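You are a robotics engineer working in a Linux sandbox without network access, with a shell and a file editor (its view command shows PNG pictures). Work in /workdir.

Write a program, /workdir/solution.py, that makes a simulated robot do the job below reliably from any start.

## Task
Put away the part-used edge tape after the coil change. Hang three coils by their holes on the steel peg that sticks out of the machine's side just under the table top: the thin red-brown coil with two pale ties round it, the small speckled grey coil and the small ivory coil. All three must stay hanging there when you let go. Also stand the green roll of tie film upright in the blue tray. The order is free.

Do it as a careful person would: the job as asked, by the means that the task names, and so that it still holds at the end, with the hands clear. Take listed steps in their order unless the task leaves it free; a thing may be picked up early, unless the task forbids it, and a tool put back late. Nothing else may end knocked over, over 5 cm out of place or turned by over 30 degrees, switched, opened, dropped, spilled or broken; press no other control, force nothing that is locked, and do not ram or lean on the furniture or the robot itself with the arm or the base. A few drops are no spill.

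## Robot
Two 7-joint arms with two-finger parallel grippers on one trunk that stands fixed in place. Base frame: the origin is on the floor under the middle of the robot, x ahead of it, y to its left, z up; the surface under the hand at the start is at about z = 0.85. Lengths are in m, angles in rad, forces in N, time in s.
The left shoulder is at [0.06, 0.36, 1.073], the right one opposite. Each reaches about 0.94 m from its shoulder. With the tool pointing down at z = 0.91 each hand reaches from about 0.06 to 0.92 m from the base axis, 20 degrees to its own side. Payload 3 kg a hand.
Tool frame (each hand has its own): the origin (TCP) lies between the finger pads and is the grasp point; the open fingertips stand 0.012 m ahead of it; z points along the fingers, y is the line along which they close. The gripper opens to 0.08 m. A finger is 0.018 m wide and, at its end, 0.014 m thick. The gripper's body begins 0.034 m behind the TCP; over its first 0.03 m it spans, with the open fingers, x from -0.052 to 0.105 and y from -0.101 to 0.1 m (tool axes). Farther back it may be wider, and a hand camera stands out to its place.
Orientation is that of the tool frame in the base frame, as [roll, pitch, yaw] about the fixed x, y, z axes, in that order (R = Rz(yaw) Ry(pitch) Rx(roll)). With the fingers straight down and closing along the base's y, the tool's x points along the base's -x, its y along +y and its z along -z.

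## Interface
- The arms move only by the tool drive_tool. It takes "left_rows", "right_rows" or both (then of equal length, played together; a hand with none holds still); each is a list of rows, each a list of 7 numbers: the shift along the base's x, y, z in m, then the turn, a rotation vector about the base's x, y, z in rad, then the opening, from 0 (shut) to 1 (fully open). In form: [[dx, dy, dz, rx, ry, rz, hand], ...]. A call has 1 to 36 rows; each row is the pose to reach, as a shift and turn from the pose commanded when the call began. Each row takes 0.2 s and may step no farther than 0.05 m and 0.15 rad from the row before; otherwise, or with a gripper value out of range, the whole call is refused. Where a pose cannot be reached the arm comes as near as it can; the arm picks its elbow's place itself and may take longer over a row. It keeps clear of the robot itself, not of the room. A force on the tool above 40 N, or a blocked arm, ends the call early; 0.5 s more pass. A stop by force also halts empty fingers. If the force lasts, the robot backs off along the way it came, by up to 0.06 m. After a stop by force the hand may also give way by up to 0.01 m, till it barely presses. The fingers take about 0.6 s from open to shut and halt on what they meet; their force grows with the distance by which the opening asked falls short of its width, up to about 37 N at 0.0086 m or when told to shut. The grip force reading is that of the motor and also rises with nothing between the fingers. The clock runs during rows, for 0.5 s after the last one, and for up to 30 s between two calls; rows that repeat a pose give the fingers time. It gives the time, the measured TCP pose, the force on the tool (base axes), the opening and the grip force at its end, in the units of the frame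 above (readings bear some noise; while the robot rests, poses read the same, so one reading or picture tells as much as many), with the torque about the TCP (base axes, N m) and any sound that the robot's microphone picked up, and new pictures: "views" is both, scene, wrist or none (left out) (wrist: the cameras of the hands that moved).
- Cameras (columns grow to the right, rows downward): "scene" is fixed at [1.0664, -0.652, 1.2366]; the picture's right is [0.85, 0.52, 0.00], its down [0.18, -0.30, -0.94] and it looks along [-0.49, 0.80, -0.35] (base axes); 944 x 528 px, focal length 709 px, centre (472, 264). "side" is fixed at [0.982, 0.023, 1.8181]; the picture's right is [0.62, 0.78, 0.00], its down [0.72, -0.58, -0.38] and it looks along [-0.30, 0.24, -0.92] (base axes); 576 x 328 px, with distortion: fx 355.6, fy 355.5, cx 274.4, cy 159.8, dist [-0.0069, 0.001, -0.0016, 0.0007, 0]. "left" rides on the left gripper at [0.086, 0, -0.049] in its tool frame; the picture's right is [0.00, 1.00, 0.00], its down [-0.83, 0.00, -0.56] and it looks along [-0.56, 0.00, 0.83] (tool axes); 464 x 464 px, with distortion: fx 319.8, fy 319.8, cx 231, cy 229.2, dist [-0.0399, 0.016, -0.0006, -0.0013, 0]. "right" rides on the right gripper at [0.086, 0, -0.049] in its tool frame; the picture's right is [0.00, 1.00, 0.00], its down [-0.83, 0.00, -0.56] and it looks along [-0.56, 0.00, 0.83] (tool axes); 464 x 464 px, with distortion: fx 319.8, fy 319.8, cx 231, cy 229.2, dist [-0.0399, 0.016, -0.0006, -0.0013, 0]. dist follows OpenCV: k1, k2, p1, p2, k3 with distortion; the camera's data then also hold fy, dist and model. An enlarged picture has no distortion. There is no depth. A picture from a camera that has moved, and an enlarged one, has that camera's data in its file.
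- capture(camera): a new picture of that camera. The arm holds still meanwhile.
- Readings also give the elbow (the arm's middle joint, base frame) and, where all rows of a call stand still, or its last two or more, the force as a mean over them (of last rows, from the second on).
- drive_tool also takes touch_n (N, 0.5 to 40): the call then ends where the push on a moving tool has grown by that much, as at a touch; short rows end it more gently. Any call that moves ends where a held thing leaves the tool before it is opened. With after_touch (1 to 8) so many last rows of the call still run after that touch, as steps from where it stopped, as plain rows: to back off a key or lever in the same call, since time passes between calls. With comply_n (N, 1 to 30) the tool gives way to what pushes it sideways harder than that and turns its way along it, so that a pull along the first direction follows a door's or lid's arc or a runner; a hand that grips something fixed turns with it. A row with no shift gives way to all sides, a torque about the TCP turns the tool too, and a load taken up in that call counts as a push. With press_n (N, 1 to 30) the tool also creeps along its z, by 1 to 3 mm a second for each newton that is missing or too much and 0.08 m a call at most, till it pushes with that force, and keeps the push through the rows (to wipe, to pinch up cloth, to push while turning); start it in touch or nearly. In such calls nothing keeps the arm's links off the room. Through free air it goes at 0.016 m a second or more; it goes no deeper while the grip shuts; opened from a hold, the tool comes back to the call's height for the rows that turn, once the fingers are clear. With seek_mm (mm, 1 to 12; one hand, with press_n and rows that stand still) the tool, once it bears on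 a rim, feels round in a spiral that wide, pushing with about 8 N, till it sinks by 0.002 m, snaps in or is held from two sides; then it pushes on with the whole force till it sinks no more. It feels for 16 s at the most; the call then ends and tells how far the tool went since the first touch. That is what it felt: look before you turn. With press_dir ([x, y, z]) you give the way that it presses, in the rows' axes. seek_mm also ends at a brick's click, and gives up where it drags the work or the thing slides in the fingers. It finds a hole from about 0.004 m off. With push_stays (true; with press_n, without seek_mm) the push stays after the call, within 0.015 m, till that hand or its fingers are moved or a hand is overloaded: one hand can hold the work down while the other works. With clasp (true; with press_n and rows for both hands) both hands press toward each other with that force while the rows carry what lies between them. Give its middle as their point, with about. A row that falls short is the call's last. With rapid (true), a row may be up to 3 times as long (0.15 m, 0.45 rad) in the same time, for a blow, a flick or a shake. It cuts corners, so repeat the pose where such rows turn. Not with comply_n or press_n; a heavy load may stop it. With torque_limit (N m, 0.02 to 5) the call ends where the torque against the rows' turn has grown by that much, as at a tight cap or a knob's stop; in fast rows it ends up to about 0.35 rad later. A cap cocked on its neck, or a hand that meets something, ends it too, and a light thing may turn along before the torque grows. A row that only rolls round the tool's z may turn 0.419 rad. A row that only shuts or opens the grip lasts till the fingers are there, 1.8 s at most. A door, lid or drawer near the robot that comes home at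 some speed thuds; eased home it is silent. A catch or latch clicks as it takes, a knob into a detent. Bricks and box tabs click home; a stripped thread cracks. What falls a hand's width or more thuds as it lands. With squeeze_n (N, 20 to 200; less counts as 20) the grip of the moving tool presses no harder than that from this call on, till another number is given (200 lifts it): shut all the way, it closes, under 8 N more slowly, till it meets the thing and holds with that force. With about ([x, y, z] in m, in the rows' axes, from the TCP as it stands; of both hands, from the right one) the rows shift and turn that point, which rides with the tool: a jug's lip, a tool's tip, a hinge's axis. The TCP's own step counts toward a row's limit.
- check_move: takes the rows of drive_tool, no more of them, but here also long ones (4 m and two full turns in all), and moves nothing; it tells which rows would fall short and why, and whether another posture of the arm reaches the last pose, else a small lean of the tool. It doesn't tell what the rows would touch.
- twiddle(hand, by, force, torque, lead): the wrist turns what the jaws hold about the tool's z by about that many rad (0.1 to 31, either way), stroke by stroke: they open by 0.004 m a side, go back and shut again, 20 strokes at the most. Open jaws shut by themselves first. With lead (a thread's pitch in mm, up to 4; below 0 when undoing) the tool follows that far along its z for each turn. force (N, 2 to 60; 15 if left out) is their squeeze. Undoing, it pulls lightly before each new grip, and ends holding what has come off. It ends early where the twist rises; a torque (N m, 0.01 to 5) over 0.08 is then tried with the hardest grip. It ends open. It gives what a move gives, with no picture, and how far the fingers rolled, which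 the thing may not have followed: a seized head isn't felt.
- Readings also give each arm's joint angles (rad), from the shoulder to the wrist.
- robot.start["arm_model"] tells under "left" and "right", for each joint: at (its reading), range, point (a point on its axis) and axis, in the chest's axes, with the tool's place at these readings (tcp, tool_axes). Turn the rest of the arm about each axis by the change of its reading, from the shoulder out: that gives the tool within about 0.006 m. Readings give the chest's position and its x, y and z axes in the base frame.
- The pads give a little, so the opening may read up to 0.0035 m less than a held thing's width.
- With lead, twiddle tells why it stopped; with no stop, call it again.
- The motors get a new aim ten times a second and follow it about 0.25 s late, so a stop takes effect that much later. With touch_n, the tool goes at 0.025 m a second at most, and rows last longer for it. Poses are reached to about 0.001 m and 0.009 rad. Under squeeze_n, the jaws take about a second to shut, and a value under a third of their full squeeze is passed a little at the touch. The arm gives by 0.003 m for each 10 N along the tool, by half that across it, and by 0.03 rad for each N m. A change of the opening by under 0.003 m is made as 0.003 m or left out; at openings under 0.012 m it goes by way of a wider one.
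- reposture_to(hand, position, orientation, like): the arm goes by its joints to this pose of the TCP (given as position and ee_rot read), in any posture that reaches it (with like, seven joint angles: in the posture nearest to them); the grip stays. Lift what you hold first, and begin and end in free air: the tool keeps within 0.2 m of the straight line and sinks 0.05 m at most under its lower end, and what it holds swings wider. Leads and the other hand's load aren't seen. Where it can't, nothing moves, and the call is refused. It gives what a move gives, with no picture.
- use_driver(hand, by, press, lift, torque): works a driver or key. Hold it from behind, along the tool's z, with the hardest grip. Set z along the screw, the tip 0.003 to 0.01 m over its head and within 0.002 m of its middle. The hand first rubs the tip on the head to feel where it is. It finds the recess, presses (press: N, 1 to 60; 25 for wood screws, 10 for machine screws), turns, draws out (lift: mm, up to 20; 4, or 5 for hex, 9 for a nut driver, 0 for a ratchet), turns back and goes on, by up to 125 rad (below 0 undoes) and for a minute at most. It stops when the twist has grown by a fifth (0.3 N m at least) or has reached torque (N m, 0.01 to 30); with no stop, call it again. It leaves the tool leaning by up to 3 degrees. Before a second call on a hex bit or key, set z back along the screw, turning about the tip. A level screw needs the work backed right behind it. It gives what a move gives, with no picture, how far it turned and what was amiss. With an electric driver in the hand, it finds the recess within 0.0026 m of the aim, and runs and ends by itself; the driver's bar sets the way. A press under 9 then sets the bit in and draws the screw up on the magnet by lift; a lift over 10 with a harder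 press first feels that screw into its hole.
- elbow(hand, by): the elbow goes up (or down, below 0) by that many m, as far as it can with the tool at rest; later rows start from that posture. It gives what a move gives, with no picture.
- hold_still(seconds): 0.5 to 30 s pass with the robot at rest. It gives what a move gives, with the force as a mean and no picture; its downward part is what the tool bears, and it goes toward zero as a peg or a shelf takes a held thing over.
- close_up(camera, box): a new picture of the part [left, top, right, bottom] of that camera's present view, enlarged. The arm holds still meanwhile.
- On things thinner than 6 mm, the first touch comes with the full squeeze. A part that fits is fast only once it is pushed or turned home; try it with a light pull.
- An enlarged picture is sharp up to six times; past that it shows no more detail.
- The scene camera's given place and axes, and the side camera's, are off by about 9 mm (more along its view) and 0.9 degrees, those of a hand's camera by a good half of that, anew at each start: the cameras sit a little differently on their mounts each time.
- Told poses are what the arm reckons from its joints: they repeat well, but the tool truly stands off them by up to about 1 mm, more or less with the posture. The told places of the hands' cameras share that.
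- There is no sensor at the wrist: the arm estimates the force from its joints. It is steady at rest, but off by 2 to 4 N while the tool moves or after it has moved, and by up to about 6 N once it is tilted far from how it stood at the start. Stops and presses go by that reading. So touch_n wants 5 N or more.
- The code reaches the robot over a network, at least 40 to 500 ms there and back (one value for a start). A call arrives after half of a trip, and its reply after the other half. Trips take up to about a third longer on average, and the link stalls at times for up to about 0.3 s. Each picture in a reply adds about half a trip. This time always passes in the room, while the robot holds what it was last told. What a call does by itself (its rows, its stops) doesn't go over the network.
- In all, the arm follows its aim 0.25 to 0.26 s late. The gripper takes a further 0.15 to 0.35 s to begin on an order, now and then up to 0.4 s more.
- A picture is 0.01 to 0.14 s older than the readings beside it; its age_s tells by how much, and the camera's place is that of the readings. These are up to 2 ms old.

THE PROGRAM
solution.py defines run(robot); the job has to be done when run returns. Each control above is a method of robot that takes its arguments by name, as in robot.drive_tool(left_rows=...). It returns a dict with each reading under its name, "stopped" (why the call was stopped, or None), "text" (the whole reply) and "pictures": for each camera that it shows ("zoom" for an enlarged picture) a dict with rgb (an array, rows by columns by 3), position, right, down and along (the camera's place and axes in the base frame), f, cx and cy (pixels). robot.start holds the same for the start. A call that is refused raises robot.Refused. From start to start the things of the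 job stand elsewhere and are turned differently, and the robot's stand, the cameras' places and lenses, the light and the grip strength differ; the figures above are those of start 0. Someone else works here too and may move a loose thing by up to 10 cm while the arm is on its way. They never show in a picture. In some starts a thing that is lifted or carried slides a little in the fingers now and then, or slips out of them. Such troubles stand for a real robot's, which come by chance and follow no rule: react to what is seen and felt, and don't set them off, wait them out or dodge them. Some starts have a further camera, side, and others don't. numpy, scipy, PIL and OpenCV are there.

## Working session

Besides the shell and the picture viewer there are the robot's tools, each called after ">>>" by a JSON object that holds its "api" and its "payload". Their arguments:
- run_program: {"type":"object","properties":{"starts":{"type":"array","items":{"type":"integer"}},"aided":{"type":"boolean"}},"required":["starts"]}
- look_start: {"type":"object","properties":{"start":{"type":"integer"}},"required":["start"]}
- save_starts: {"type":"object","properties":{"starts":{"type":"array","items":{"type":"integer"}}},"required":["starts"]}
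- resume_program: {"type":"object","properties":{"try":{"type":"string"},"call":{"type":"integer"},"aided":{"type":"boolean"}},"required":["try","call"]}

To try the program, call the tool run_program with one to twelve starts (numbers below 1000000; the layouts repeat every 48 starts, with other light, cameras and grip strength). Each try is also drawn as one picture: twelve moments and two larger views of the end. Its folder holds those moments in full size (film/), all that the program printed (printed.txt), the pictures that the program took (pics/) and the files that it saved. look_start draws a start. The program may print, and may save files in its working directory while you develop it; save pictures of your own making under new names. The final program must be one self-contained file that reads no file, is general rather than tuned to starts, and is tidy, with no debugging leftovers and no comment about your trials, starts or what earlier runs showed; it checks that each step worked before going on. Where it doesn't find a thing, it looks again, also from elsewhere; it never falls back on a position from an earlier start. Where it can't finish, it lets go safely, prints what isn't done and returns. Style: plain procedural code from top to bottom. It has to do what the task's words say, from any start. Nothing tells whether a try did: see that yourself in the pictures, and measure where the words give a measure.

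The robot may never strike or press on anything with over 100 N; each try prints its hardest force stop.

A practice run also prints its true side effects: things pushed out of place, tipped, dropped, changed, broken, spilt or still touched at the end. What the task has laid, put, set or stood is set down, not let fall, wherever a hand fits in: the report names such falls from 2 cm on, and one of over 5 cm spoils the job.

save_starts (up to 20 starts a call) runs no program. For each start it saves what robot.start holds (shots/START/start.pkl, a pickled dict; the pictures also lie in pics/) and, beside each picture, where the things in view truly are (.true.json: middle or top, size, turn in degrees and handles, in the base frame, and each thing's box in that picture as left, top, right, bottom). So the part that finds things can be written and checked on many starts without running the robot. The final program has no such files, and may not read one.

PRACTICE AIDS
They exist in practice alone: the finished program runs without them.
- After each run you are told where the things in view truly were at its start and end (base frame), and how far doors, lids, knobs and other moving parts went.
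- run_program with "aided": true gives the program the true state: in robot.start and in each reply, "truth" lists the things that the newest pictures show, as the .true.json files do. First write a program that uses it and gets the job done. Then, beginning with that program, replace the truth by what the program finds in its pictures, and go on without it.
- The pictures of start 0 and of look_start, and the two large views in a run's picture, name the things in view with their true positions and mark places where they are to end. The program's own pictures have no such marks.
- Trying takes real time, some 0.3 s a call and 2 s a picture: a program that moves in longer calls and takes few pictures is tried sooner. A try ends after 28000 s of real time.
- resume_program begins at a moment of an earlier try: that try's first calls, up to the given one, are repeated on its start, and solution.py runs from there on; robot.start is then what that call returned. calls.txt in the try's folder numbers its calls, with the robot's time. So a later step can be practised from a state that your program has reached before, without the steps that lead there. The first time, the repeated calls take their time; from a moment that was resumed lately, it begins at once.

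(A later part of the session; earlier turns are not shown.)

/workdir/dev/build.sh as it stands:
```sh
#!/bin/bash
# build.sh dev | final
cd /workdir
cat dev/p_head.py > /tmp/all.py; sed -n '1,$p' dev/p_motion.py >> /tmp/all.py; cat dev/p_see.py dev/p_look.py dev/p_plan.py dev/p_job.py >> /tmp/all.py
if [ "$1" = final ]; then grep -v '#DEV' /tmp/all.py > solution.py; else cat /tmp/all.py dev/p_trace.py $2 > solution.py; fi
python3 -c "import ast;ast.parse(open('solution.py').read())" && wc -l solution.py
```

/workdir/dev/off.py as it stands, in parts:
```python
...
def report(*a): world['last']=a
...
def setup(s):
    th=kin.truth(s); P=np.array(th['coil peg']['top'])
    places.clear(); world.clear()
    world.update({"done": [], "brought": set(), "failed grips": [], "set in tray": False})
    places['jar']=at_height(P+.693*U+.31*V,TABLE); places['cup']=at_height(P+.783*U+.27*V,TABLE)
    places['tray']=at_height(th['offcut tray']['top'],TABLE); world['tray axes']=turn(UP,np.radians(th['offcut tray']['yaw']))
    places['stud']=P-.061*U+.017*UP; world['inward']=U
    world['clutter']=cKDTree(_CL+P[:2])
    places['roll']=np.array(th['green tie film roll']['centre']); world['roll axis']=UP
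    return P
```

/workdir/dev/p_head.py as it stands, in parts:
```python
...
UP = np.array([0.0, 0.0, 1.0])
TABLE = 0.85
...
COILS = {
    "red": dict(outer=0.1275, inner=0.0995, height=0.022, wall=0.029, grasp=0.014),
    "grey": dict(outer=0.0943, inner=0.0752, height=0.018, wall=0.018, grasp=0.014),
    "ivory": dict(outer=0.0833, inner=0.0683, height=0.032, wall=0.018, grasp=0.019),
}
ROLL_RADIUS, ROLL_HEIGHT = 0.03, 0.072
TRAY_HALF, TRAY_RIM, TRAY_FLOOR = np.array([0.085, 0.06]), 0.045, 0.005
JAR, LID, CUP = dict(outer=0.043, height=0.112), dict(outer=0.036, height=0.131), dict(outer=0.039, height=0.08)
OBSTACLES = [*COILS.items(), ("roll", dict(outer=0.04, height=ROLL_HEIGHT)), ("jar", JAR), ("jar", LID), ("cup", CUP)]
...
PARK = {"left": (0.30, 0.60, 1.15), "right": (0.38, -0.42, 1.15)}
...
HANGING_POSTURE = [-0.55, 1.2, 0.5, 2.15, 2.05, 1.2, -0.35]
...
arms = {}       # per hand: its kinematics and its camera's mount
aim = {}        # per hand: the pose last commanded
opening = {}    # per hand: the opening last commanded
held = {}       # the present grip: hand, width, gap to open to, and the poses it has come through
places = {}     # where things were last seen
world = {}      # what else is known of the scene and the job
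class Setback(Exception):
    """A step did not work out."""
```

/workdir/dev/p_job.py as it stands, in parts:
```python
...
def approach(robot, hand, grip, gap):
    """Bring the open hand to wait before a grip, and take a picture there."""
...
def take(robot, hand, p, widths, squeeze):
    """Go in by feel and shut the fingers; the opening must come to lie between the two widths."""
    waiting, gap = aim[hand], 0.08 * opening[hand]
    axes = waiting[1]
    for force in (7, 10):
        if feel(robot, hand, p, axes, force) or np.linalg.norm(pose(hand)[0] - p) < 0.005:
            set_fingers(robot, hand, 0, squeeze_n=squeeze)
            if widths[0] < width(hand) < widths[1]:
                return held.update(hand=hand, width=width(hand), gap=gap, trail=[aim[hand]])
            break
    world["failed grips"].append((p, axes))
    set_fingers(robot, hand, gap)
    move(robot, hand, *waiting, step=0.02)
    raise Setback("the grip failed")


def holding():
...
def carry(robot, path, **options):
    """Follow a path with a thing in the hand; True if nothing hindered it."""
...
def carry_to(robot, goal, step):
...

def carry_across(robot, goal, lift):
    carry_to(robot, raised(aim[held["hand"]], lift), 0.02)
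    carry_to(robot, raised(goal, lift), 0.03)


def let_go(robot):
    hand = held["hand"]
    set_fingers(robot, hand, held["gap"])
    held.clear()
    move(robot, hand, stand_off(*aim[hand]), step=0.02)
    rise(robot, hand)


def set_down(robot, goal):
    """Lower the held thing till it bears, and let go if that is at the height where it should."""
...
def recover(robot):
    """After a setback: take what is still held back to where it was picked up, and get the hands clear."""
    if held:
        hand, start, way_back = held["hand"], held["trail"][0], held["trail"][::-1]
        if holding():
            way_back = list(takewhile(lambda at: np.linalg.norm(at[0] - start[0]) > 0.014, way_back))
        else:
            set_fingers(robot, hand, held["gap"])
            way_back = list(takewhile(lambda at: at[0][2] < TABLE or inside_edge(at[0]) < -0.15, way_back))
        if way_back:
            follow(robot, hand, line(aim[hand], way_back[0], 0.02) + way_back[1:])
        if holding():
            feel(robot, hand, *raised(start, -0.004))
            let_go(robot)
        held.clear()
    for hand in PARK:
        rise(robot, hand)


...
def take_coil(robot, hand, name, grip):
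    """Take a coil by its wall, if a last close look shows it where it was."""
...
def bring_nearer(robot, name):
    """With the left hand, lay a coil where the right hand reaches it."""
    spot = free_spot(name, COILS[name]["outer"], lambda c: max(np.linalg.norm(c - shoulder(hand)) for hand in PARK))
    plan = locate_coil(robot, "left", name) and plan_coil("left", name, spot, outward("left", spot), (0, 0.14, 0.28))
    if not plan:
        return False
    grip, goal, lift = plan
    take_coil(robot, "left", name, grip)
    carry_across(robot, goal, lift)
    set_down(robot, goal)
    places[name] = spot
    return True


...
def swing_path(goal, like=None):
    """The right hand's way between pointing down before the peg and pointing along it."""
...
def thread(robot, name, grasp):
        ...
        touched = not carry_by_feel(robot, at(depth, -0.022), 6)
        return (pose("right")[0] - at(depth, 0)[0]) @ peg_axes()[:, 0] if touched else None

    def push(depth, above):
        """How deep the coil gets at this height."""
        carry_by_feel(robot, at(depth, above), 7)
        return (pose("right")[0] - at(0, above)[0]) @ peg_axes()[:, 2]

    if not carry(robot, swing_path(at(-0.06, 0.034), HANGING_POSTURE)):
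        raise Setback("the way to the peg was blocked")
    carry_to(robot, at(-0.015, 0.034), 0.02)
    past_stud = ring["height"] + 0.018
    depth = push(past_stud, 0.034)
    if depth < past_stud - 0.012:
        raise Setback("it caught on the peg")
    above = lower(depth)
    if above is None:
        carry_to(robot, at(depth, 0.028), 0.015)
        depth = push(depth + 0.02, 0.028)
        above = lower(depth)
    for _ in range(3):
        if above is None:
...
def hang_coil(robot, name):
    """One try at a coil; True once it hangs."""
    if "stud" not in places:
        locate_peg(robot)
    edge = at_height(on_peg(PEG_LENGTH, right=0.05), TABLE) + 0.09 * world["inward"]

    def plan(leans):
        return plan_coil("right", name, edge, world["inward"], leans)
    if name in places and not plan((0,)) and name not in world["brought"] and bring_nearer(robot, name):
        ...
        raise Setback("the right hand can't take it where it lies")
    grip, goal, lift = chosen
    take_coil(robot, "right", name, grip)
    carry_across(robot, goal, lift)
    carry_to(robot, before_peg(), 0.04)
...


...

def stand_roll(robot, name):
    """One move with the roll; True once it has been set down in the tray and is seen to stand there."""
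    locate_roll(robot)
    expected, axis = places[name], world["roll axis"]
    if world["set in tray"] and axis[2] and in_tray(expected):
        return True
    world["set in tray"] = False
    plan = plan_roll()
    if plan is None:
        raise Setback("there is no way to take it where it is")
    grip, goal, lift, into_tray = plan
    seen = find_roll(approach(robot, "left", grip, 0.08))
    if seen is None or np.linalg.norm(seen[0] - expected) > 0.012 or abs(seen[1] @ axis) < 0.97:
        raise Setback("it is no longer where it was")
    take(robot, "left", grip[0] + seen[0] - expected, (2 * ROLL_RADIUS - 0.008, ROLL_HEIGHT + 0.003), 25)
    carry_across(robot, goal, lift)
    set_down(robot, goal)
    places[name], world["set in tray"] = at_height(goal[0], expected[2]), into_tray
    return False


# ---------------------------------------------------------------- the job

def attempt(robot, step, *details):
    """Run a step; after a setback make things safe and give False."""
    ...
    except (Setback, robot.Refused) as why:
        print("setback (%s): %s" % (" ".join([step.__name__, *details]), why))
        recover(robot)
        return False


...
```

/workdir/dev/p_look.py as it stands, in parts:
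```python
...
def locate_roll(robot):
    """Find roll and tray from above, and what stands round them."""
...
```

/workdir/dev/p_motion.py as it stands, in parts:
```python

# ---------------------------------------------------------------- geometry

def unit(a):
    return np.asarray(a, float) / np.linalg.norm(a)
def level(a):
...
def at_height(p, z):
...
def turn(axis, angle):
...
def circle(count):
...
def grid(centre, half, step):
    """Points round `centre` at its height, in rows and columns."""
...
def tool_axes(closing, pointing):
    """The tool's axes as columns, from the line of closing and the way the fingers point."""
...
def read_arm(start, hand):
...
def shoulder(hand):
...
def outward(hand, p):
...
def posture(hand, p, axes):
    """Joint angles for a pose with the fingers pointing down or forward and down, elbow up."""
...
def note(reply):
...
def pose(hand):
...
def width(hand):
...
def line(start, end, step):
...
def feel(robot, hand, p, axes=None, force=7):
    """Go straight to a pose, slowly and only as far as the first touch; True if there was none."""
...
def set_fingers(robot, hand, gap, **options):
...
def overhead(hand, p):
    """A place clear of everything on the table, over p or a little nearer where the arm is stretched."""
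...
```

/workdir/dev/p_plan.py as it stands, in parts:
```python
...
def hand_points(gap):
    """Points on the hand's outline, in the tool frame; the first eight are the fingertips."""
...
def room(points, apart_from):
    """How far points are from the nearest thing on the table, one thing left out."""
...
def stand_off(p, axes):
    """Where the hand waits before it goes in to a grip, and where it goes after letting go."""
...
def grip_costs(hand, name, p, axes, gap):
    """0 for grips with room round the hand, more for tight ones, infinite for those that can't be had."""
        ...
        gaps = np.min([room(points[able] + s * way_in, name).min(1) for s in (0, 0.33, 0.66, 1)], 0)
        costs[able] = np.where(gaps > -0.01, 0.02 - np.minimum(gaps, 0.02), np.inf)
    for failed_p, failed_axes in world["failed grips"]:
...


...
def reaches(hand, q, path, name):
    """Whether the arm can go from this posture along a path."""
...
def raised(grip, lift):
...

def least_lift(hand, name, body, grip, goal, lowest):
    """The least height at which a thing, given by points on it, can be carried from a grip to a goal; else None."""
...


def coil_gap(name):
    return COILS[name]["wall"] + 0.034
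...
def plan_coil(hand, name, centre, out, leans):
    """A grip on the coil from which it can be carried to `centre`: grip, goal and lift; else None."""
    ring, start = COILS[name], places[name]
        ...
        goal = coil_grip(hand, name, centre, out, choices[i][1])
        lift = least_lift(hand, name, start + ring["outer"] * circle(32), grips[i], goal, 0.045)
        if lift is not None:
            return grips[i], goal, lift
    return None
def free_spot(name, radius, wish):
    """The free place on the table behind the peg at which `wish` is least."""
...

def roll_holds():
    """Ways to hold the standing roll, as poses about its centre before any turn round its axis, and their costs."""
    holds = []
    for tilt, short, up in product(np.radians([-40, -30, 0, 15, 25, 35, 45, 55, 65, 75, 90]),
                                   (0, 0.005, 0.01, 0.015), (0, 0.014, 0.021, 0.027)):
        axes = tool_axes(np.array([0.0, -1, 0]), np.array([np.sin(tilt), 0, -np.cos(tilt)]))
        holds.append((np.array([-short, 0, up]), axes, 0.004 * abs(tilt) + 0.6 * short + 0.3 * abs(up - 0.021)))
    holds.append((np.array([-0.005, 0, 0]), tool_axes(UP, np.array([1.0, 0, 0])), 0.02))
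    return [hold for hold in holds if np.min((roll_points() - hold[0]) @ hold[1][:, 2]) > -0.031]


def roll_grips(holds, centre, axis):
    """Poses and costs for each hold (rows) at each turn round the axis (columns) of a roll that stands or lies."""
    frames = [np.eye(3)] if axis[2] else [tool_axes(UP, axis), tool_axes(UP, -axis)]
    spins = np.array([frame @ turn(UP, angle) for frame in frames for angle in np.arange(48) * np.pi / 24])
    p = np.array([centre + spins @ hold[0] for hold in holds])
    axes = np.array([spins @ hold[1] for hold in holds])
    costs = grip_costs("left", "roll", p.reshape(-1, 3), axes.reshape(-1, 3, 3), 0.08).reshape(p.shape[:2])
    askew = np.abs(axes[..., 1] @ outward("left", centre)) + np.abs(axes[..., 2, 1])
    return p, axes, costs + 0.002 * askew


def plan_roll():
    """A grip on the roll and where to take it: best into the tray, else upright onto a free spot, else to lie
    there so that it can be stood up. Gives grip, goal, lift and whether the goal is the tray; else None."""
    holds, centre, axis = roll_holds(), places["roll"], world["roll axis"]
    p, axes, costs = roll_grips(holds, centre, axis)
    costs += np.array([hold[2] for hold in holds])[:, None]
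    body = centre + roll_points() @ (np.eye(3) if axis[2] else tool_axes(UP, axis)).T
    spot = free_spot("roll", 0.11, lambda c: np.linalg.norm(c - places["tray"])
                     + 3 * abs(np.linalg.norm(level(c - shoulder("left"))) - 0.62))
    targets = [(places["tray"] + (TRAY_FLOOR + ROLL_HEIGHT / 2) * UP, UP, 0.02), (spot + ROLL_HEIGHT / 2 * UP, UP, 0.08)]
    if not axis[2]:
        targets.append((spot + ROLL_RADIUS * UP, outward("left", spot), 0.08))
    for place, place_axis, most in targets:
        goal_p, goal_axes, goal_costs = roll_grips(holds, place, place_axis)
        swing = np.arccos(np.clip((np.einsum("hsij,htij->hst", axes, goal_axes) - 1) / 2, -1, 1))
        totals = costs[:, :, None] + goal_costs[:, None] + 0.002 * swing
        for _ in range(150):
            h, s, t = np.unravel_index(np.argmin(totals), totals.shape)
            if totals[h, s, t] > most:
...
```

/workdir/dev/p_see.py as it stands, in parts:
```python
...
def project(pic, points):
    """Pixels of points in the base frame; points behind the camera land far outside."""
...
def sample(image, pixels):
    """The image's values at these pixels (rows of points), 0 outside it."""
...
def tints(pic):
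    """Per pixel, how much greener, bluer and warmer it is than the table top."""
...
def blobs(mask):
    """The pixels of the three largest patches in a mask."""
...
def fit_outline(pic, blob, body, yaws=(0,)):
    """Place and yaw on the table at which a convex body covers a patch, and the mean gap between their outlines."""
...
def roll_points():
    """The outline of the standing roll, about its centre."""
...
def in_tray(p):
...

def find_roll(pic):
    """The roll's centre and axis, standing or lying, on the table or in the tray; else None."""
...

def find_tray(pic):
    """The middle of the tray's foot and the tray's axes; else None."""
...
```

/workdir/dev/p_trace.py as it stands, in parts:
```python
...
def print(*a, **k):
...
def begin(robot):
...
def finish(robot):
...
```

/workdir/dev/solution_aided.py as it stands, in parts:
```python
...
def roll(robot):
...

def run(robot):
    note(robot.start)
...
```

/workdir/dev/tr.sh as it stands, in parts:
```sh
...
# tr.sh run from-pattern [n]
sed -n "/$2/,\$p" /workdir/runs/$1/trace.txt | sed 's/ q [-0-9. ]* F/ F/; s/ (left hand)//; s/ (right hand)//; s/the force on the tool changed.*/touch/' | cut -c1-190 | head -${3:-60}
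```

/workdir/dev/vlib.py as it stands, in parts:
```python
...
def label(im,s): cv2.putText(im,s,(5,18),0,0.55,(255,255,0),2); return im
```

```bash
cd /workdir; cp -r dev /tmp/dev_bak1; python3 - <<'E'
def sub(f,old,new):
    s=open(f).read(); assert s.count(old)==1,(f,old,s.count(old)); open(f,'w').write(s.replace(old,new))
def cut(f,a,b,new):
    s=open(f).read(); i=s.index(a); j=s.index(b,i) if b else len(s); open(f,'w').write(s[:i]+new+s[j:])

sub('dev/p_head.py','ROLL_RADIUS, ROLL_HEIGHT = 0.03, 0.072\n','ROLL_RADIUS, ROLL_HEIGHT = 0.03, 0.072\nCORE_AT_TOP, CORE_AT_FOOT = 0.011, 0.0093\n')
sub('dev/p_motion.py','\n# ---------------------------------------------------------------- geometry','\n\n# ---------------------------------------------------------------- geometry')

cut('dev/p_see.py','def find_roll(pic):','def find_tray','''def toward_top(pic, green, centre, axis):
    """The roll's axis, pointing to its top: the end where more of the pale core shows. Where the picture
    doesn't tell, it points as it did before."""
    axis = axis if (pic["position"] - centre) @ axis > 0 else -axis
    end = centre + ROLL_HEIGHT / 2 * axis
    sight = pic["position"] - end
    if unit(sight) @ axis > 0.6 and np.linalg.norm(sight) < 0.52:
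        face = sample(green, project(pic, end + grid(0, 0.02, 0.0005) @ tool_axes(pic["right"], axis).T))
        patches, _ = ndimage.label(face < np.percentile(face, 70) / 2)
        core = 0.0005 * np.sqrt(np.sum(patches == patches[40, 40]) / np.pi)
        report('core', 'core', np.array([1000 * core]), 0)  #DEV
        for radius, sign in ((CORE_AT_TOP, 1), (CORE_AT_FOOT, -1)):
            if abs(core - radius) < 0.0007:
                return sign * axis
    return axis if axis @ world["roll axis"] >= 0 else -axis


def find_roll(pic):
    """The roll's centre and axis, standing or lying, on the table or in the tray; else None."""
    green, rolls = tints(pic)[0], []
    for blob, lying in product(blobs(green > 0.17)[:1], (False, True)):
        body, height, yaws = ((roll_points()[:, ::-1], ROLL_RADIUS, (0, 0.8, 1.6, 2.4)) if lying
                              else (roll_points(), ROLL_HEIGHT / 2, (0,)))
        foot, yaw, gap = fit_outline(pic, blob, body + height * UP, yaws)
        if in_tray(foot):
            height += TRAY_FLOOR
            foot, yaw, gap = fit_outline(pic, blob, body + height * UP, yaws)
        centre, axis = foot + height * UP, turn(UP, yaw)[:, 0] if lying else UP
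        facing = unit(pic["position"] - centre) @ axis
        core = project(pic, centre + np.sign(facing) * ROLL_HEIGHT / 2 * axis)
        core_missing = abs(facing) > 0.5 and sample(green, core[None, None])[0, 0] > 0.17
        rolls.append((gap + 0.002 * core_missing, centre, axis))
    gap, centre, axis = min(rolls, key=lambda roll: roll[0], default=(np.inf, None, None))
    if rolls: report('roll' if axis[2] else 'lying', 'roll', centre, 100 * gap)  #DEV
    return (centre, toward_top(pic, green, centre, axis)) if gap < 0.004 else None


''')

cut('dev/p_plan.py','def least_lift','def coil_gap','''def lowest_way(hand, name, body, grip, goal, lifts):
    """The corners of a way from a grip to over a goal for a thing, given by points on it: at the first of
    these heights as far as there is room, then at the next that will do. None if there is no such way."""
    p, axes = grip
    q = posture(hand, overhead(hand, stand_off(p, axes)), axes)
    if q is None or not reaches(hand, q, [(stand_off(p, axes), axes), grip], name):
        return None
    points = np.vstack([(body - p) @ axes, hand_points(0.06)])
    needed = min(0.011, room(p + points @ axes.T, name).min() - 0.001)
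    across = [grip] + line(grip, goal, 0.03)
    way, step = [raised(grip, lifts[0])], 0
    for lift in lifts:
        swept = np.array([at + lift * UP + points @ turned.T for at, turned in across])
        tight = (room(swept, name).min(1) < needed) | (swept[..., 2].min(1) < TABLE + 0.008)
        if not tight[step:].any():
            way += [raised(across[step], lift)] * (lift > lifts[0]) + [raised(goal, lift)]
            path = [at for leg in zip([grip] + way, way + [goal]) for at in line(*leg, 0.05)]
            return way if reaches(hand, q, path, name) else None
        if lift == lifts[0] and np.argmax(tight) > 2:
            step = np.argmax(tight) - 2
            way.append(raised(across[step], lift))
    return None


''')
sub('dev/p_plan.py','''        lift = least_lift(hand, name, start + ring["outer"] * circle(32), grips[i], goal, 0.045)
        if lift is not None:
            return grips[i], goal, lift''','''        way = lowest_way(hand, name, start + ring["outer"] * circle(32), grips[i], goal, (0.045, 0.06, 0.1, 0.15))
        if way:
            return grips[i], way, goal''')
sub('dev/p_plan.py','grip, goal and lift; else None','grip, way and goal; else None')
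cut('dev/p_plan.py','def roll_holds',None,'''def roll_holds():
    """Ways to hold the standing roll, as poses about its centre before any turn round its axis, and their costs.
    The hand tilts back to reach far and leans aside to get past something tall; the last hold is by the ends."""
    holds = []
    for tilt, lean, short, up in product(np.radians([-40, -30, 0, 15, 25, 30, 35, 45, 55, 65, 75, 90]), (0, 0.35),
                                         (0, 0.005, 0.01, 0.015), (0, 0.014, 0.021, 0.027)):
        if lean == 0 or 0 <= tilt < 0.8:
            axes = turn((1, 0, 0), lean) @ tool_axes(np.array([0.0, -1, 0]), np.array([np.sin(tilt), 0, -np.cos(tilt)]))
            cost = 0.004 * abs(tilt) + 0.035 * lean + 0.6 * short + 0.3 * abs(up - 0.021)
            holds.append((np.array([-short, -0.012 * lean, up]), axes, cost))
    holds.append((np.array([-0.005, 0, 0]), tool_axes(UP, np.array([1.0, 0, 0])), 0.02))
    return [hold for hold in holds if np.min((roll_points() - hold[0]) @ hold[1][:, 2]) > -0.031]


def frame_along(axis):
    return tool_axes(np.array([0.0, 1, 0]) if axis[2] else UP, axis)


def roll_grips(holds, centre, axis):
    """Poses and costs for each hold (rows) at each turn round the roll's axis (columns)."""
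    spins = np.array([frame_along(axis) @ turn(UP, angle) for angle in np.arange(48) * np.pi / 24])
    p = np.array([centre + spins @ hold[0] for hold in holds])
    axes = np.array([spins @ hold[1] for hold in holds])
    costs = grip_costs("left", "roll", p.reshape(-1, 3), axes.reshape(-1, 3, 3), 0.08).reshape(p.shape[:2])
    askew = np.abs(axes[..., 1] @ outward("left", centre)) + np.abs(axes[..., 2, 1])
    return p, axes, costs + 0.002 * askew


def plan_roll_to(place, place_axis, most, lifts):
    """The best grip, way and goal that bring the roll to this place at a cost of `most` or less; else None."""
    holds, centre, axis = roll_holds(), places["roll"], world["roll axis"]
    body = centre + roll_points() @ frame_along(axis).T
    (p, axes, costs), (goal_p, goal_axes, goal_costs) = (
        map(np.concatenate, zip(*[roll_grips(holds, at, end * along) for end in (1, -1)]))
        for at, along in ((centre, axis), (place, place_axis)))
    costs += np.array([hold[2] for hold in 2 * holds])[:, None]
    swing = np.arccos(np.clip((np.einsum("hsij,htij->hst", axes, goal_axes) - 1) / 2, -1, 1))
    totals = costs[:, :, None] + goal_costs[:, None] + 0.002 * swing
    for _ in range(150):
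        h, s, t = np.unravel_index(np.argmin(totals), totals.shape)
        if totals[h, s, t] > most:
            break
        grip, goal = (p[h, s], axes[h, s]), (goal_p[h, t], goal_axes[h, t])
        way = lowest_way("left", "roll", body, grip, goal, lifts)
        if way:
            H = holds[h % len(holds)]  #DEV
            report('plan', 'roll', np.r_[H[0], np.degrees(np.arccos(-H[1][2, 2])), way[-1][0][2] - goal[0][2], np.linalg.norm(way[max(0, len(way) - 3)][0] - way[0][0]), costs[h, s], goal_costs[h, t], _, in_tray(place), place_axis[2]], totals[h, s, t])  #DEV
            return grip, way, goal
        totals[h, s] += 0.001
        totals[h, s, t] = np.inf
    return None


def plan_roll():
    """The roll's next move: best into the tray, else upright onto a free spot, else to lie there so that it
    can be stood up. Gives grip, way and goal, and the roll's centre and axis after it; else None."""
    spot = free_spot("roll", 0.11, lambda c: np.linalg.norm(c - places["tray"])
                     + 3 * abs(np.linalg.norm(level(c - shoulder("left"))) - 0.62))
    into_tray = (places["tray"] + (TRAY_FLOOR + ROLL_HEIGHT / 2) * UP, UP)
    to_spot = [(spot + ROLL_HEIGHT / 2 * UP, UP)]
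    if world["roll axis"][2] <= 0:
        inward = -outward("left", spot)
        to_spot += [(spot + ROLL_RADIUS * UP, turn(UP, angle) @ inward) for angle in (0, 1.5, -1.5)]
    low, any_height = (0.015, 0.06), (0.015, 0.06, 0.1, 0.15)
    moves = [(into_tray, 0.02, low)] + [(end, 0.08, any_height) for end in [to_spot[0], into_tray, *to_spot[1:]]]
    for (place, axis), most, lifts in moves:
        there = np.linalg.norm(place - places["roll"]) < 0.04 and axis @ world["roll axis"] > 0.9
        plan = None if there and not in_tray(place) else plan_roll_to(place, axis, most, lifts)
        if plan:
            return plan, place, axis
    return None
''')

f='dev/p_job.py'
cut(f,'    for force in (7, 10):\n        if feel','    world["failed grips"].append((p, axes))','''    if feel(robot, hand, p, axes) or np.linalg.norm(pose(hand)[0] - p) < 0.005:
        set_fingers(robot, hand, 0, squeeze_n=squeeze)
        if widths[0] < width(hand) < widths[1]:
            return held.update(hand=hand, width=width(hand), gap=gap, trail=[aim[hand]])
''')
cut(f,'def carry_across','def let_go','''def carry_across(robot, way):
    p, axes = aim[held["hand"]]
    carry_to(robot, (at_height(p, way[0][0][2]), axes), 0.02)
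    for corner in way[1:]:
        carry_to(robot, corner, 0.03)


''')
sub(f,'''held["trail"][::-1]
        if holding():''','''held["trail"][::-1]
        loaded = holding()
        if loaded:''')
sub(f,'''        if holding():
            feel(robot, hand, *raised(start''','''        if loaded:
            feel(robot, hand, *raised(start''')
sub(f,'''    grip, goal, lift = plan
    take_coil(robot, "left", name, grip)
    carry_across(robot, goal, lift)''','''    grip, way, goal = plan
    take_coil(robot, "left", name, grip)
    carry_across(robot, way)''')
sub(f,'''    grip, goal, lift = chosen
    take_coil(robot, "right", name, grip)
    carry_across(robot, goal, lift)''','''    grip, way, _ = chosen
    take_coil(robot, "right", name, grip)
    carry_across(robot, way)''')
sub(f,'''    if not carry(robot, swing_path(at(-0.06, 0.034), HANGING_POSTURE)):
        raise Setback("the way to the peg was blocked")
    carry_to(robot, at(-0.015, 0.034), 0.02)
    past_stud = ring["height"] + 0.018
    depth = push(past_stud, 0.034)
''','''    over_stud, past_stud = max(0.034, ring["inner"] - 0.05), ring["height"] + 0.018
    if not carry(robot, swing_path(at(-0.06, over_stud), HANGING_POSTURE)):
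        raise Setback("the way to the peg was blocked")
    carry_to(robot, at(-0.015, over_stud), 0.02)
    depth = push(past_stud, over_stud)
''')
cut(f,'def stand_roll','# ---------------------------------------------------------------- the job','''def stand_roll(robot, name):
    """One move with the roll; True once it has been set down in the tray and is seen to stand there."""
    locate_roll(robot)
    expected, axis = places[name], world["roll axis"]
    if world["roll set down"] and axis[2] > 0 and in_tray(expected):
        return True
    plan = plan_roll()
    if plan is None:
        raise Setback("there is no way to take it where it is")
    (grip, way, goal), place, place_axis = plan
    seen = find_roll(approach(robot, "left", grip, 0.08))
    if seen is not None:
        places[name], world["roll axis"] = seen
    if seen is None or np.linalg.norm(seen[0] - expected) > 0.012 or seen[1] @ axis < 0.97:
        raise Setback("it isn't where and as it was thought to be")
    world["roll set down"] = False
    take(robot, "left", grip[0] + seen[0] - expected, (2 * ROLL_RADIUS - 0.008, ROLL_HEIGHT + 0.003), 25)
    carry_across(robot, way)
    set_down(robot, goal)
    places[name], world["roll axis"], world["roll set down"] = place, place_axis, True
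    return False


''')
sub(f,'"set in tray": False})','"roll axis": UP, "roll set down": False})')
sub('dev/off.py','"set in tray": False','"roll set down": False')
E
cat > /tmp/t4.py <<'E'
exec(open('/workdir/dev/off.py').read())
print('s  short side up tilt lift lowlen cost goalcost tries tray up')
for s in map(int,sys.argv[1:]):
    setup(s); t=time.time(); pl=plan_roll()
    print(s,None if pl is None else ' '.join('%.3g'%x for x in world['last'][2]),'%.1fs'%(time.time()-t),flush=True)
E
python3 /tmp/t4.py $(seq 0 17) > /tmp/a.txt & python3 /tmp/t4.py $(seq 18 35) > /tmp/b.txt; wait; cat /tmp/a.txt /tmp/b.txt
```

```text
s  short side up tilt lift lowlen cost goalcost tries tray up
0 0 -0 0.021 30 0.06 0.00531 0.00232 7.59e-05 0 1 1 1.1s
1 0 -0.0042 0.027 24.9 0.06 0.00493 0.0165 0.00158 1 1 1 1.1s
2 0 -0 0.021 15 0.06 0.016 0.00178 0.00154 3 1 1 1.3s
3 -0.015 -0 0.021 45 0.06 0.036 0.0144 0.00502 0 1 1 1.2s
4 0 -0 0.021 15 0.06 0.00524 0.00123 6.6e-05 0 1 1 1.1s
5 0 -0 0.021 25 0.06 0 0.00283 0.000156 0 1 1 1.4s
6 -0.01 -0 0.027 35 0.06 0.0371 0.0114 0.000474 0 1 1 1.0s
7 0 -0 0.021 25 0.06 0 0.00317 4.43e-05 0 1 1 1.2s
8 -0.005 -0 0.027 35 0.06 0.0393 0.011 0.00144 0 1 1 1.1s
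9 0 -0 0.021 25 0.06 0.0179 0.00331 0.002 0 1 1 1.2s
10 0 -0 0.021 25 0.06 0.0171 0.00318 0.000974 0 1 1 1.2s
11 -0.015 -0 0.021 45 0.06 0.13 0.0138 0.00474 0 1 1 1.2s
12 0 -0 0.021 25 0.06 0.108 0.00269 0.000487 0 1 1 1.1s
13 0 -0.0042 0.021 39.7 0.06 0 0.0251 0.00143 30 0 1 2.1s
14 -0.01 -0 0.027 35 0.06 0.0419 0.0105 0.000652 0 1 1 0.9s
15 0 -0 0.021 25 0.06 0.106 0.00236 0.000164 0 1 1 1.1s
16 0 -0 0.021 0 0.06 0.0199 0.000203 1.85e-05 0 1 1 1.4s
17 0 -0 0.027 45 0.06 0.16 0.00515 0.00854 0 1 1 1.0s
s  short side up tilt lift lowlen cost goalcost tries tray up
18 0 -0 0.021 25 0.06 0 0.00344 0.00138 0 1 1 1.5s
19 0 -0 0.027 25 0.06 0.0298 0.00706 2e-05 5 1 1 1.2s
20 0 -0 0.021 15 0.06 0.104 0.00216 0.00106 0 1 1 1.5s
21 -0.01 -0 0.027 35 0.06 0.0848 0.0128 0.00194 0 1 1 1.2s
22 0 -0 0.027 35 0.06 0.153 0.00466 6.71e-05 0 1 1 1.1s
23 0 -0 0.021 0 0.06 0.00736 0.00096 0.00124 0 1 1 1.6s
24 0 -0 0.021 15 0.06 0 0.00222 0.00107 0 1 1 1.2s
25 0 -0 0.021 30 0.06 0.0777 0.00282 0.00188 6 1 1 1.3s
26 -0.01 -0 0.027 35 0.06 0.0389 0.0118 0.00198 0 1 1 1.2s
27 0 -0 0.027 0 0.06 0 0.00552 0.00064 9 1 1 1.5s
28 0 -0 0.021 30 0.06 0.0382 0.00405 0.00107 0 1 1 1.5s
29 0 -0 0.027 35 0.06 0.0237 0.00445 4.96e-05 0 1 1 1.3s
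30 0 -0 0.021 25 0.06 0.0567 0.00256 0.000793 4 1 1 1.3s
31 0 -0 0.021 30 0.06 0.162 0.00275 0.000326 0 1 1 1.1s
32 0 -0 0.027 55 0.06 0.00343 0.00667 0.0123 0 1 1 1.0s
33 0 -0 0.021 30 0.06 0.0864 0.00357 0.00019 0 1 1 1.2s
34 0 -0 0.021 30 0.06 0.0215 0.00276 0.00118 0 1 1 0.8s
35 0 -0 0.027 15 0.06 0.00417 0.0117 0.000168 4 1 1 1.3s
```

```bash
cd /workdir; cat > dev/ed.py <<'E'
def sub(f,old,new):
    f='/workdir/dev/p_%s.py'%f; s=open(f).read(); assert s.count(old)==1,(f,old,s.count(old)); open(f,'w').write(s.replace(old,new))
def cut(f,a,b,new):
    f='/workdir/dev/p_%s.py'%f; s=open(f).read(); i=s.index(a); j=s.index(b,i) if b else len(s); open(f,'w').write(s[:i]+new+s[j:])
E
python3 - <<'E'
exec(open('/workdir/dev/ed.py').read())
sub('plan','0.035 * lean','0.06 * lean')
sub('plan','''costs[able] = np.where(gaps > -0.01, 0.02 - np.minimum(gaps, 0.02), np.inf)''','''costs[able] = np.interp(gaps, (-0.01, 0.006, 0.02), (0.06, 0.014, 0), left=np.inf)''')
sub('plan','''across = [grip] + line(grip, goal, 0.03)''','''across = [grip] + line(grip, goal, 0.015)''')
sub('plan','''        if lift == lifts[0] and np.argmax(tight) > 2:
            step = np.argmax(tight) - 2''','''        if lift == lifts[0] and np.argmax(tight) > 4:
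            step = np.argmax(tight) - 1''')
sub('job','''        print("setback (%s): %s" % (" ".join([step.__name__, *details]), why))
''','''        world["setbacks"].append("%s: %s" % (" ".join([step.__name__, *details]), why))
        print("setback in", world["setbacks"][-1])
''')
cut('job','def run(robot):',None,'''def put_away(robot, step, name):
    """Try a thing till it is done, can't be found, or the same setback keeps coming."""
    world["setbacks"] = []
    for tries in range(12):
        if attempt(robot, step, name):
            world["done"].append(name)
            return places.pop(name, None)
        if tries > 0 and name not in places or any(world["setbacks"].count(why) > 4 for why in world["setbacks"]):
            return


def run(robot):
    note(robot.start)
    held.clear()
    places.clear()
    world.clear()
    world.update({"done": [], "brought": set(), "failed grips": [], "setbacks": [], "roll axis": UP,
                  "roll set down": False})
    for hand in PARK:
        arms[hand], aim[hand], opening[hand] = read_arm(robot.start, hand), pose(hand), 1.0
    begin(robot)  #DEV

    any(attempt(robot, get_bearings) for _ in range(3))
    attempt(robot, locate_peg)
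    peg = places.get("stud", shoulder("right"))
    for name in sorted(COILS, key=lambda name: np.linalg.norm(places.get(name, 9 * UP) - peg)):
        put_away(robot, hang_coil, name)
    put_away(robot, stand_roll, "roll")
    for hand in PARK:
        attempt(robot, park, hand)

    for name in COILS:
        if name not in world["done"]:
            print("not done: the %s coil doesn't hang on the peg" % name)
    if "roll" not in world["done"]:
        print("not done: the green roll doesn't stand in the tray")
    finish(robot)  #DEV
''')
E
python3 /tmp/t4.py 1 13 3 19 35 0 32; dev/build.sh dev
```

```text
s  short side up tilt lift lowlen cost goalcost tries tray up
1 -0.005 -0 0.027 65 0.015 0 0.0125 0.002 3 0 1 2.3s
13 0 -0.0042 0.021 39.7 0.06 0 0.0339 0.00143 29 0 1 2.2s
3 -0.015 -0 0.021 45 0.06 0.0729 0.0144 0.00502 0 1 1 1.2s
19 0 -0 0.021 25 0.06 0.0658 0.00699 2e-05 4 1 1 1.3s
35 0 -0 0.027 15 0.06 0 0.0124 0.000427 13 1 1 1.5s
0 0 -0 0.021 30 0.06 0.0217 0.00232 7.59e-05 0 1 1 1.1s
32 0 -0 0.027 55 0.06 0.0213 0.00667 0.0123 0 1 1 1.1s
1337 solution.py
```

>>> {"api": "run_program", "payload": {"starts": [13,1,19,14], "aided": true}}

```text
start 13: the program ran to its end; ended at 487 s after 178 calls; force stops 0; side effects: none; picture: runs/013_start13/film.png
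truly, at the start (base frame, m): red-brown tape coil middle [0.52, 0.128, 0.861], turned -118.0 degrees; coil peg top [0.578, -0.2, 0.757], turned -45.0 degrees; small grey tape coil middle [0.745, -0.107, 0.859], turned 119.0 degrees; small ivory tape coil middle [0.854, 0.181, 0.866], turned 135.0 degrees; green tie film roll middle [0.961, 0.435, 0.886], turned 91.0 degrees; offcut tray top [0.733, 0.388, 0.854], turned 154.0 degrees; tape offcut middle [0.705, 0.359, 0.854], turned 154.0 degrees; blue offcut tray middle [0.733, 0.388, 0.872], turned 154.0 degrees; tape offcut middle [0.726, 0.376, 0.854], turned 154.0 degrees; tape offcut middle [0.731, 0.404, 0.854], turned 154.0 degrees; tape offcut middle [0.752, 0.421, 0.854], turned 154.0 degrees; lid middle [0.849, 0.509, 0.974], turned 135.0 degrees; glue pellet jar middle [0.849, 0.509, 0.914], turned 135.0 degrees
truly, at the end (base frame, m): red-brown tape coil middle [0.582, -0.195, 0.658], turned -44.0 degrees; coil peg top [0.578, -0.2, 0.757], turned -45.0 degrees; small grey tape coil middle [0.602, -0.176, 0.679], turned -68.0 degrees; small ivory tape coil middle [0.561, -0.217, 0.693], turned 142.0 degrees; green tie film roll middle [0.734, 0.386, 0.891], turned 109.0 degrees; offcut tray top [0.733, 0.388, 0.854], turned 154.0 degrees
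truly, parts that move: edge cleaner spray bottle trigger turns from 0 (shut) to 20 (open) degrees: -0 at the start, -0 to -0 on the way, -0 at the end
setback in hang_coil grey: it slipped out of the fingers
setback in hang_coil red: it slipped out of the fingers
setback in hang_coil red: it is no longer where it was
t 487, 32 pictures

start 1: the program ran to its end; ended at 395 s after 154 calls; force stops 0; side effects: none; picture: runs/013_start1/film.png
truly, at the start (base frame, m): red-brown tape coil middle [0.552, 0.028, 0.861], turned -135.0 degrees; coil peg top [0.578, -0.271, 0.757], turned -45.0 degrees; small grey tape coil middle [0.702, -0.191, 0.859], turned 141.0 degrees; small ivory tape coil middle [0.841, 0.094, 0.866], turned 157.0 degrees; green tie film roll middle [0.93, 0.336, 0.886], turned -7.0 degrees; offcut tray top [0.717, 0.334, 0.854], turned 62.0 degrees; blue offcut tray middle [0.717, 0.334, 0.872], turned 62.0 degrees; tape offcut middle [0.705, 0.341, 0.854], turned 62.0 degrees; tape offcut middle [0.749, 0.314, 0.854], turned 62.0 degrees; tape offcut middle [0.732, 0.336, 0.854], turned 62.0 degrees; tape offcut middle [0.688, 0.363, 0.854], turned 62.0 degrees; lid middle [0.848, 0.439, 0.974], turned 135.0 degrees; glue pellet jar middle [0.848, 0.439, 0.914], turned 135.0 degrees
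truly, at the end (base frame, m): red-brown tape coil middle [0.587, -0.261, 0.658], turned -45.0 degrees; coil peg top [0.578, -0.271, 0.757], turned -45.0 degrees; small grey tape coil middle [0.607, -0.242, 0.679], turned -52.0 degrees; small ivory tape coil middle [0.559, -0.289, 0.693], turned -67.0 degrees; green tie film roll middle [0.716, 0.337, 0.891], turned -8.0 degrees; offcut tray top [0.717, 0.334, 0.854], turned 62.0 degrees
truly, parts that move: edge cleaner spray bottle trigger turns from 0 (shut) to 20 (open) degrees: -0 at the start, -0 to -0 on the way, -0 at the end
setback in hang_coil grey: it is no longer where it was
t 394, 28 pictures

start 19: the program ran to its end; ended at 338 s after 150 calls; force stops 0; side effects: coil grey on the floor; picture: runs/013_start19/film.png
truly, at the start (base frame, m): red-brown tape coil middle [0.44, 0.035, 0.861], turned -126.0 degrees; coil peg top [0.507, -0.271, 0.757], turned -45.0 degrees; small grey tape coil middle [0.66, -0.141, 0.859], turned -45.0 degrees; small ivory tape coil middle [0.815, 0.058, 0.866], turned 44.0 degrees; green tie film roll middle [0.931, 0.322, 0.886], turned -52.0 degrees; offcut tray top [0.646, 0.289, 0.854], turned -103.0 degrees; blue offcut tray middle [0.646, 0.289, 0.872], turned -103.0 degrees; tape offcut middle [0.631, 0.283, 0.854], turned -103.0 degrees; tape offcut middle [0.609, 0.301, 0.854], turned -103.0 degrees; tape offcut middle [0.659, 0.285, 0.854], turned -103.0 degrees; lid middle [0.778, 0.439, 0.974], turned 135.0 degrees; tape offcut middle [0.681, 0.268, 0.854], turned -103.0 degrees; glue pellet jar middle [0.778, 0.439, 0.914], turned 135.0 degrees; part label middle [0.905, -0.325, 0.868], turned -135.0 degrees; oak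 drawer panel middle [0.905, -0.325, 0.859], turned -135.0 degrees; steel measuring cup middle [0.87, 0.474, 0.89], turned -135.0 degrees
truly, at the end (base frame, m): red-brown tape coil middle [0.529, -0.249, 0.656], turned -43.0 degrees; coil peg top [0.507, -0.271, 0.757], turned -45.0 degrees; small grey tape coil middle [0.724, -0.46, 0.009], turned -8.0 degrees; small ivory tape coil middle [0.507, -0.271, 0.691], turned 137.0 degrees; green tie film roll middle [0.646, 0.292, 0.891], turned -74.0 degrees; offcut tray top [0.646, 0.289, 0.854], turned -103.0 degrees
truly, parts that move: edge cleaner spray bottle trigger turns from 0 (shut) to 20 (open) degrees: -0 at the start, -0 to -0 on the way, -0 at the end
setback in hang_coil grey: it slipped out of the fingers
setback in hang_coil red: it is no longer where it was
not done: the grey coil doesn't hang on the peg
t 338, 33 pictures

start 14: the program ran to its end; ended at 338 s after 134 calls; force stops 0; side effects: none; picture: runs/013_start14/film.png
truly, at the start (base frame, m): red-brown tape coil middle [0.536, 0.122, 0.861], turned -45.0 degrees; coil peg top [0.578, -0.2, 0.757], turned -45.0 degrees; small grey tape coil middle [0.762, -0.124, 0.859], turned 139.0 degrees; small ivory tape coil middle [0.856, 0.149, 0.866], turned -135.0 degrees; green tie film roll middle [0.966, 0.239, 0.886], turned 127.0 degrees; offcut tray top [0.788, 0.316, 0.854], turned -137.0 degrees; tape offcut middle [0.773, 0.319, 0.854], turned -137.0 degrees; tape offcut middle [0.764, 0.346, 0.854], turned -137.0 degrees; blue offcut tray middle [0.788, 0.316, 0.872], turned -137.0 degrees; tape offcut middle [0.797, 0.305, 0.854], turned -137.0 degrees; tape offcut middle [0.806, 0.279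, 0.854], turned -137.0 degrees
truly, at the end (base frame, m): red-brown tape coil middle [0.583, -0.195, 0.658], turned 111.0 degrees; coil peg top [0.578, -0.2, 0.757], turned -45.0 degrees; small grey tape coil middle [0.603, -0.175, 0.679], turned -52.0 degrees; small ivory tape coil middle [0.56, -0.219, 0.692], turned -55.0 degrees; green tie film roll middle [0.788, 0.319, 0.891], turned 120.0 degrees; offcut tray top [0.788, 0.316, 0.854], turned -137.0 degrees
truly, parts that move: edge cleaner spray bottle trigger turns from 0 (shut) to 20 (open) degrees: -0 at the start, -0 to -0 on the way, -0 at the end
t 338, 24 pictures
```

```bash
cd /workdir; grep -B12 -A14 "slipped" runs/013_start19/trace.txt | sed 's/ q [-0-9. ]* F/ F/' | cut -c1-230; echo ======; grep -B7 -A8 "slipped" runs/013_start13/trace.txt | sed 's/ q [-0-9. ]* F/ F/' | cut -c1-230
```

```text
  r t46 look>travel p 0.565 -0.173 1.072 e 0.2/0.003 F -1 -0 -0 w 0.0799 g0  
PIC 10 locate_coil right
SEE coil grey 0.658 -0.140 0.850 0.43 err -2 1 -9
  r t50 approach>travel p 0.579 -0.169 1.059 e 0.6/0.005 F -1 -0 4 w 0.0799 g0  
  r t52 take_coil>approach p 0.579 -0.169 0.934 e 0.5/0.003 F -0 1 2 w 0.0521 g0  
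PIC 11 approach right
SEE coil grey 0.659 -0.140 0.850 0.45 err -1 1 -9
  r t56 take>feel p 0.579 -0.169 0.864 e 0.2/0.005 F 0 -0 1 w 0.0521 g0  
  r t58 take>set_fingers p 0.579 -0.169 0.864 e 0.2/0.005 F -0 -0 1 w 0.0191 g21  
  r t59 carry_across>carry_to p 0.579 -0.169 0.909 e 0.3/0.008 F 0 1 -2 w 0.0191 g21  
  r t61 carry_across>carry_to p 0.584 -0.261 0.909 e 0.4/0.005 F -0 -1 -1 w 0.0191 g21  
  r t62 hang_coil>carry_to p 0.501 -0.347 0.956 e 119.9/0.003 F 1 -1 -0 w 0.0000 g17 stopped in row 6 (right hand): the held thing left the tool; the commanded pose is now the measured one 
setback in hang_coil grey: it slipped out of the fingers
  r t64 recover>set_fingers p 0.501 -0.347 0.956 e 0.2/0.000 F 1 -1 -0 w 0.0521 g0  ['heard: thud, thud']
  r t65 recover>rise p 0.501 -0.348 1.060 e 0.1/0.000 F -1 1 -0 w 0.0521 g0  
  r t69 look>travel p 0.565 -0.173 1.072 e 0.4/0.005 F 0 -1 0 w 0.0521 g0  
  r t70 look>set_fingers p 0.565 -0.173 1.072 e 0.4/0.005 F -0 -1 0 w 0.0799 g0  
PIC 12 locate_coil right
  r t73 look>travel p 0.552 -0.288 1.196 e 0.8/0.004 F -1 1 1 w 0.0799 g0  
PIC 13 locate_coil right
SEE coil red 0.436 0.036 0.850 0.49 err -4 1 -11
SEE coil ivory 0.815 0.062 0.850 0.37 err -0 4 -16
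SEE roll roll 0.930 0.327 0.886 0.31 err -1 5 0
  r t77 look>travel p 0.480 -0.095 1.196 e 0.7/0.003 F -1 -1 -0 w 0.0799 g0  
PIC 14 locate_coil right
SEE coil red 0.437 0.036 0.850 0.40 err -3 1 -11
SEE coil ivory 0.814 0.063 0.850 0.34 err -1 5 -16
======
  r t64 approach>travel p 0.665 -0.137 1.060 e 0.5/0.003 F -1 0 -0 w 0.0799 g0  
  r t66 take_coil>approach p 0.664 -0.136 0.934 e 0.5/0.002 F -1 -0 -0 w 0.0521 g0  
PIC 11 approach right
SEE coil grey 0.746 -0.108 0.850 0.48 err 1 -1 -9
  r t72 take>feel p 0.667 -0.138 0.864 e 0.2/0.002 F -0 -0 0 w 0.0521 g0  
  r t74 take>set_fingers p 0.667 -0.138 0.864 e 0.3/0.002 F -1 -0 0 w 0.0175 g34  
  r t75 carry_across>carry_to p 0.667 -0.138 0.909 e 0.2/0.002 F -1 -1 -2 w 0.0000 g24 stopped in row 4 (right hand): the held thing left the tool; the commanded pose is now the measured one 
setback in hang_coil grey: it slipped out of the fingers
  r t77 recover>set_fingers p 0.667 -0.138 0.909 e 0.2/0.000 F -1 -0 -1 w 0.0516 g0  
  r t80 recover>rise p 0.667 -0.138 1.060 e 0.5/0.000 F -0 -0 -2 w 0.0516 g0  
  r t83 look>travel p 0.650 -0.141 1.073 e 0.8/0.006 F 0 -1 -1 w 0.0516 g0  
  r t84 look>set_fingers p 0.650 -0.141 1.073 e 0.7/0.005 F -0 -1 -1 w 0.0797 g0  
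PIC 12 locate_coil right
SEE coil grey 0.745 -0.103 0.850 0.44 err -0 -0 -9
  r t89 approach>travel p 0.665 -0.133 1.060 e 0.4/0.003 F -2 0 0 w 0.0797 g0  
  r t91 take_coil>approach p 0.665 -0.133 0.934 e 0.2/0.004 F -0 -0 0 w 0.0516 g0  
--
  r t168 take_coil>approach p 0.442 0.046 0.934 e 1.1/0.003 F -1 -1 0 w 0.0624 g0  
PIC 16 approach right
SEE coil red 0.522 0.127 0.850 0.28 err 2 -1 -11
  r t173 take>feel p 0.444 0.045 0.864 e 0.7/0.003 F -1 -1 -0 w 0.0624 g0  
  r t175 take>set_fingers p 0.444 0.045 0.864 e 0.9/0.006 F -1 -1 -0 w 0.0288 g34  
  r t177 carry_across>carry_to p 0.444 0.044 0.908 e 0.7/0.008 F -1 -0 -6 w 0.0278 g34  
  r t179 carry_across>carry_to p 0.501 -0.030 0.910 e 226.1/0.025 F 0 0 0 w 0.0000 g27 stopped in row 7 (right hand): the held thing left the tool; the commanded pose is now the measured one 
setback in hang_coil red: it slipped out of the fingers
  r t181 recover>set_fingers p 0.501 -0.031 0.910 e 0.4/0.004 F 0 0 -0 w 0.0624 g0  
  r t183 recover>rise p 0.501 -0.030 1.060 e 0.2/0.004 F -0 0 -0 w 0.0624 g0  
  r t187 look>travel p 0.452 0.055 1.072 e 0.2/0.003 F -0 -0 1 w 0.0624 g0  
  r t188 look>set_fingers p 0.452 0.055 1.072 e 0.3/0.003 F -1 -0 1 w 0.0794 g0  
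PIC 17 locate_coil right
SEE coil red 0.549 0.081 0.850 0.42 err 0 0 -11
SEE tray tray 0.743 0.397 0.850 0.35 err 10 9 -4
SEE lying roll 0.969 0.438 0.880 0.20 err 8 3 -6
```

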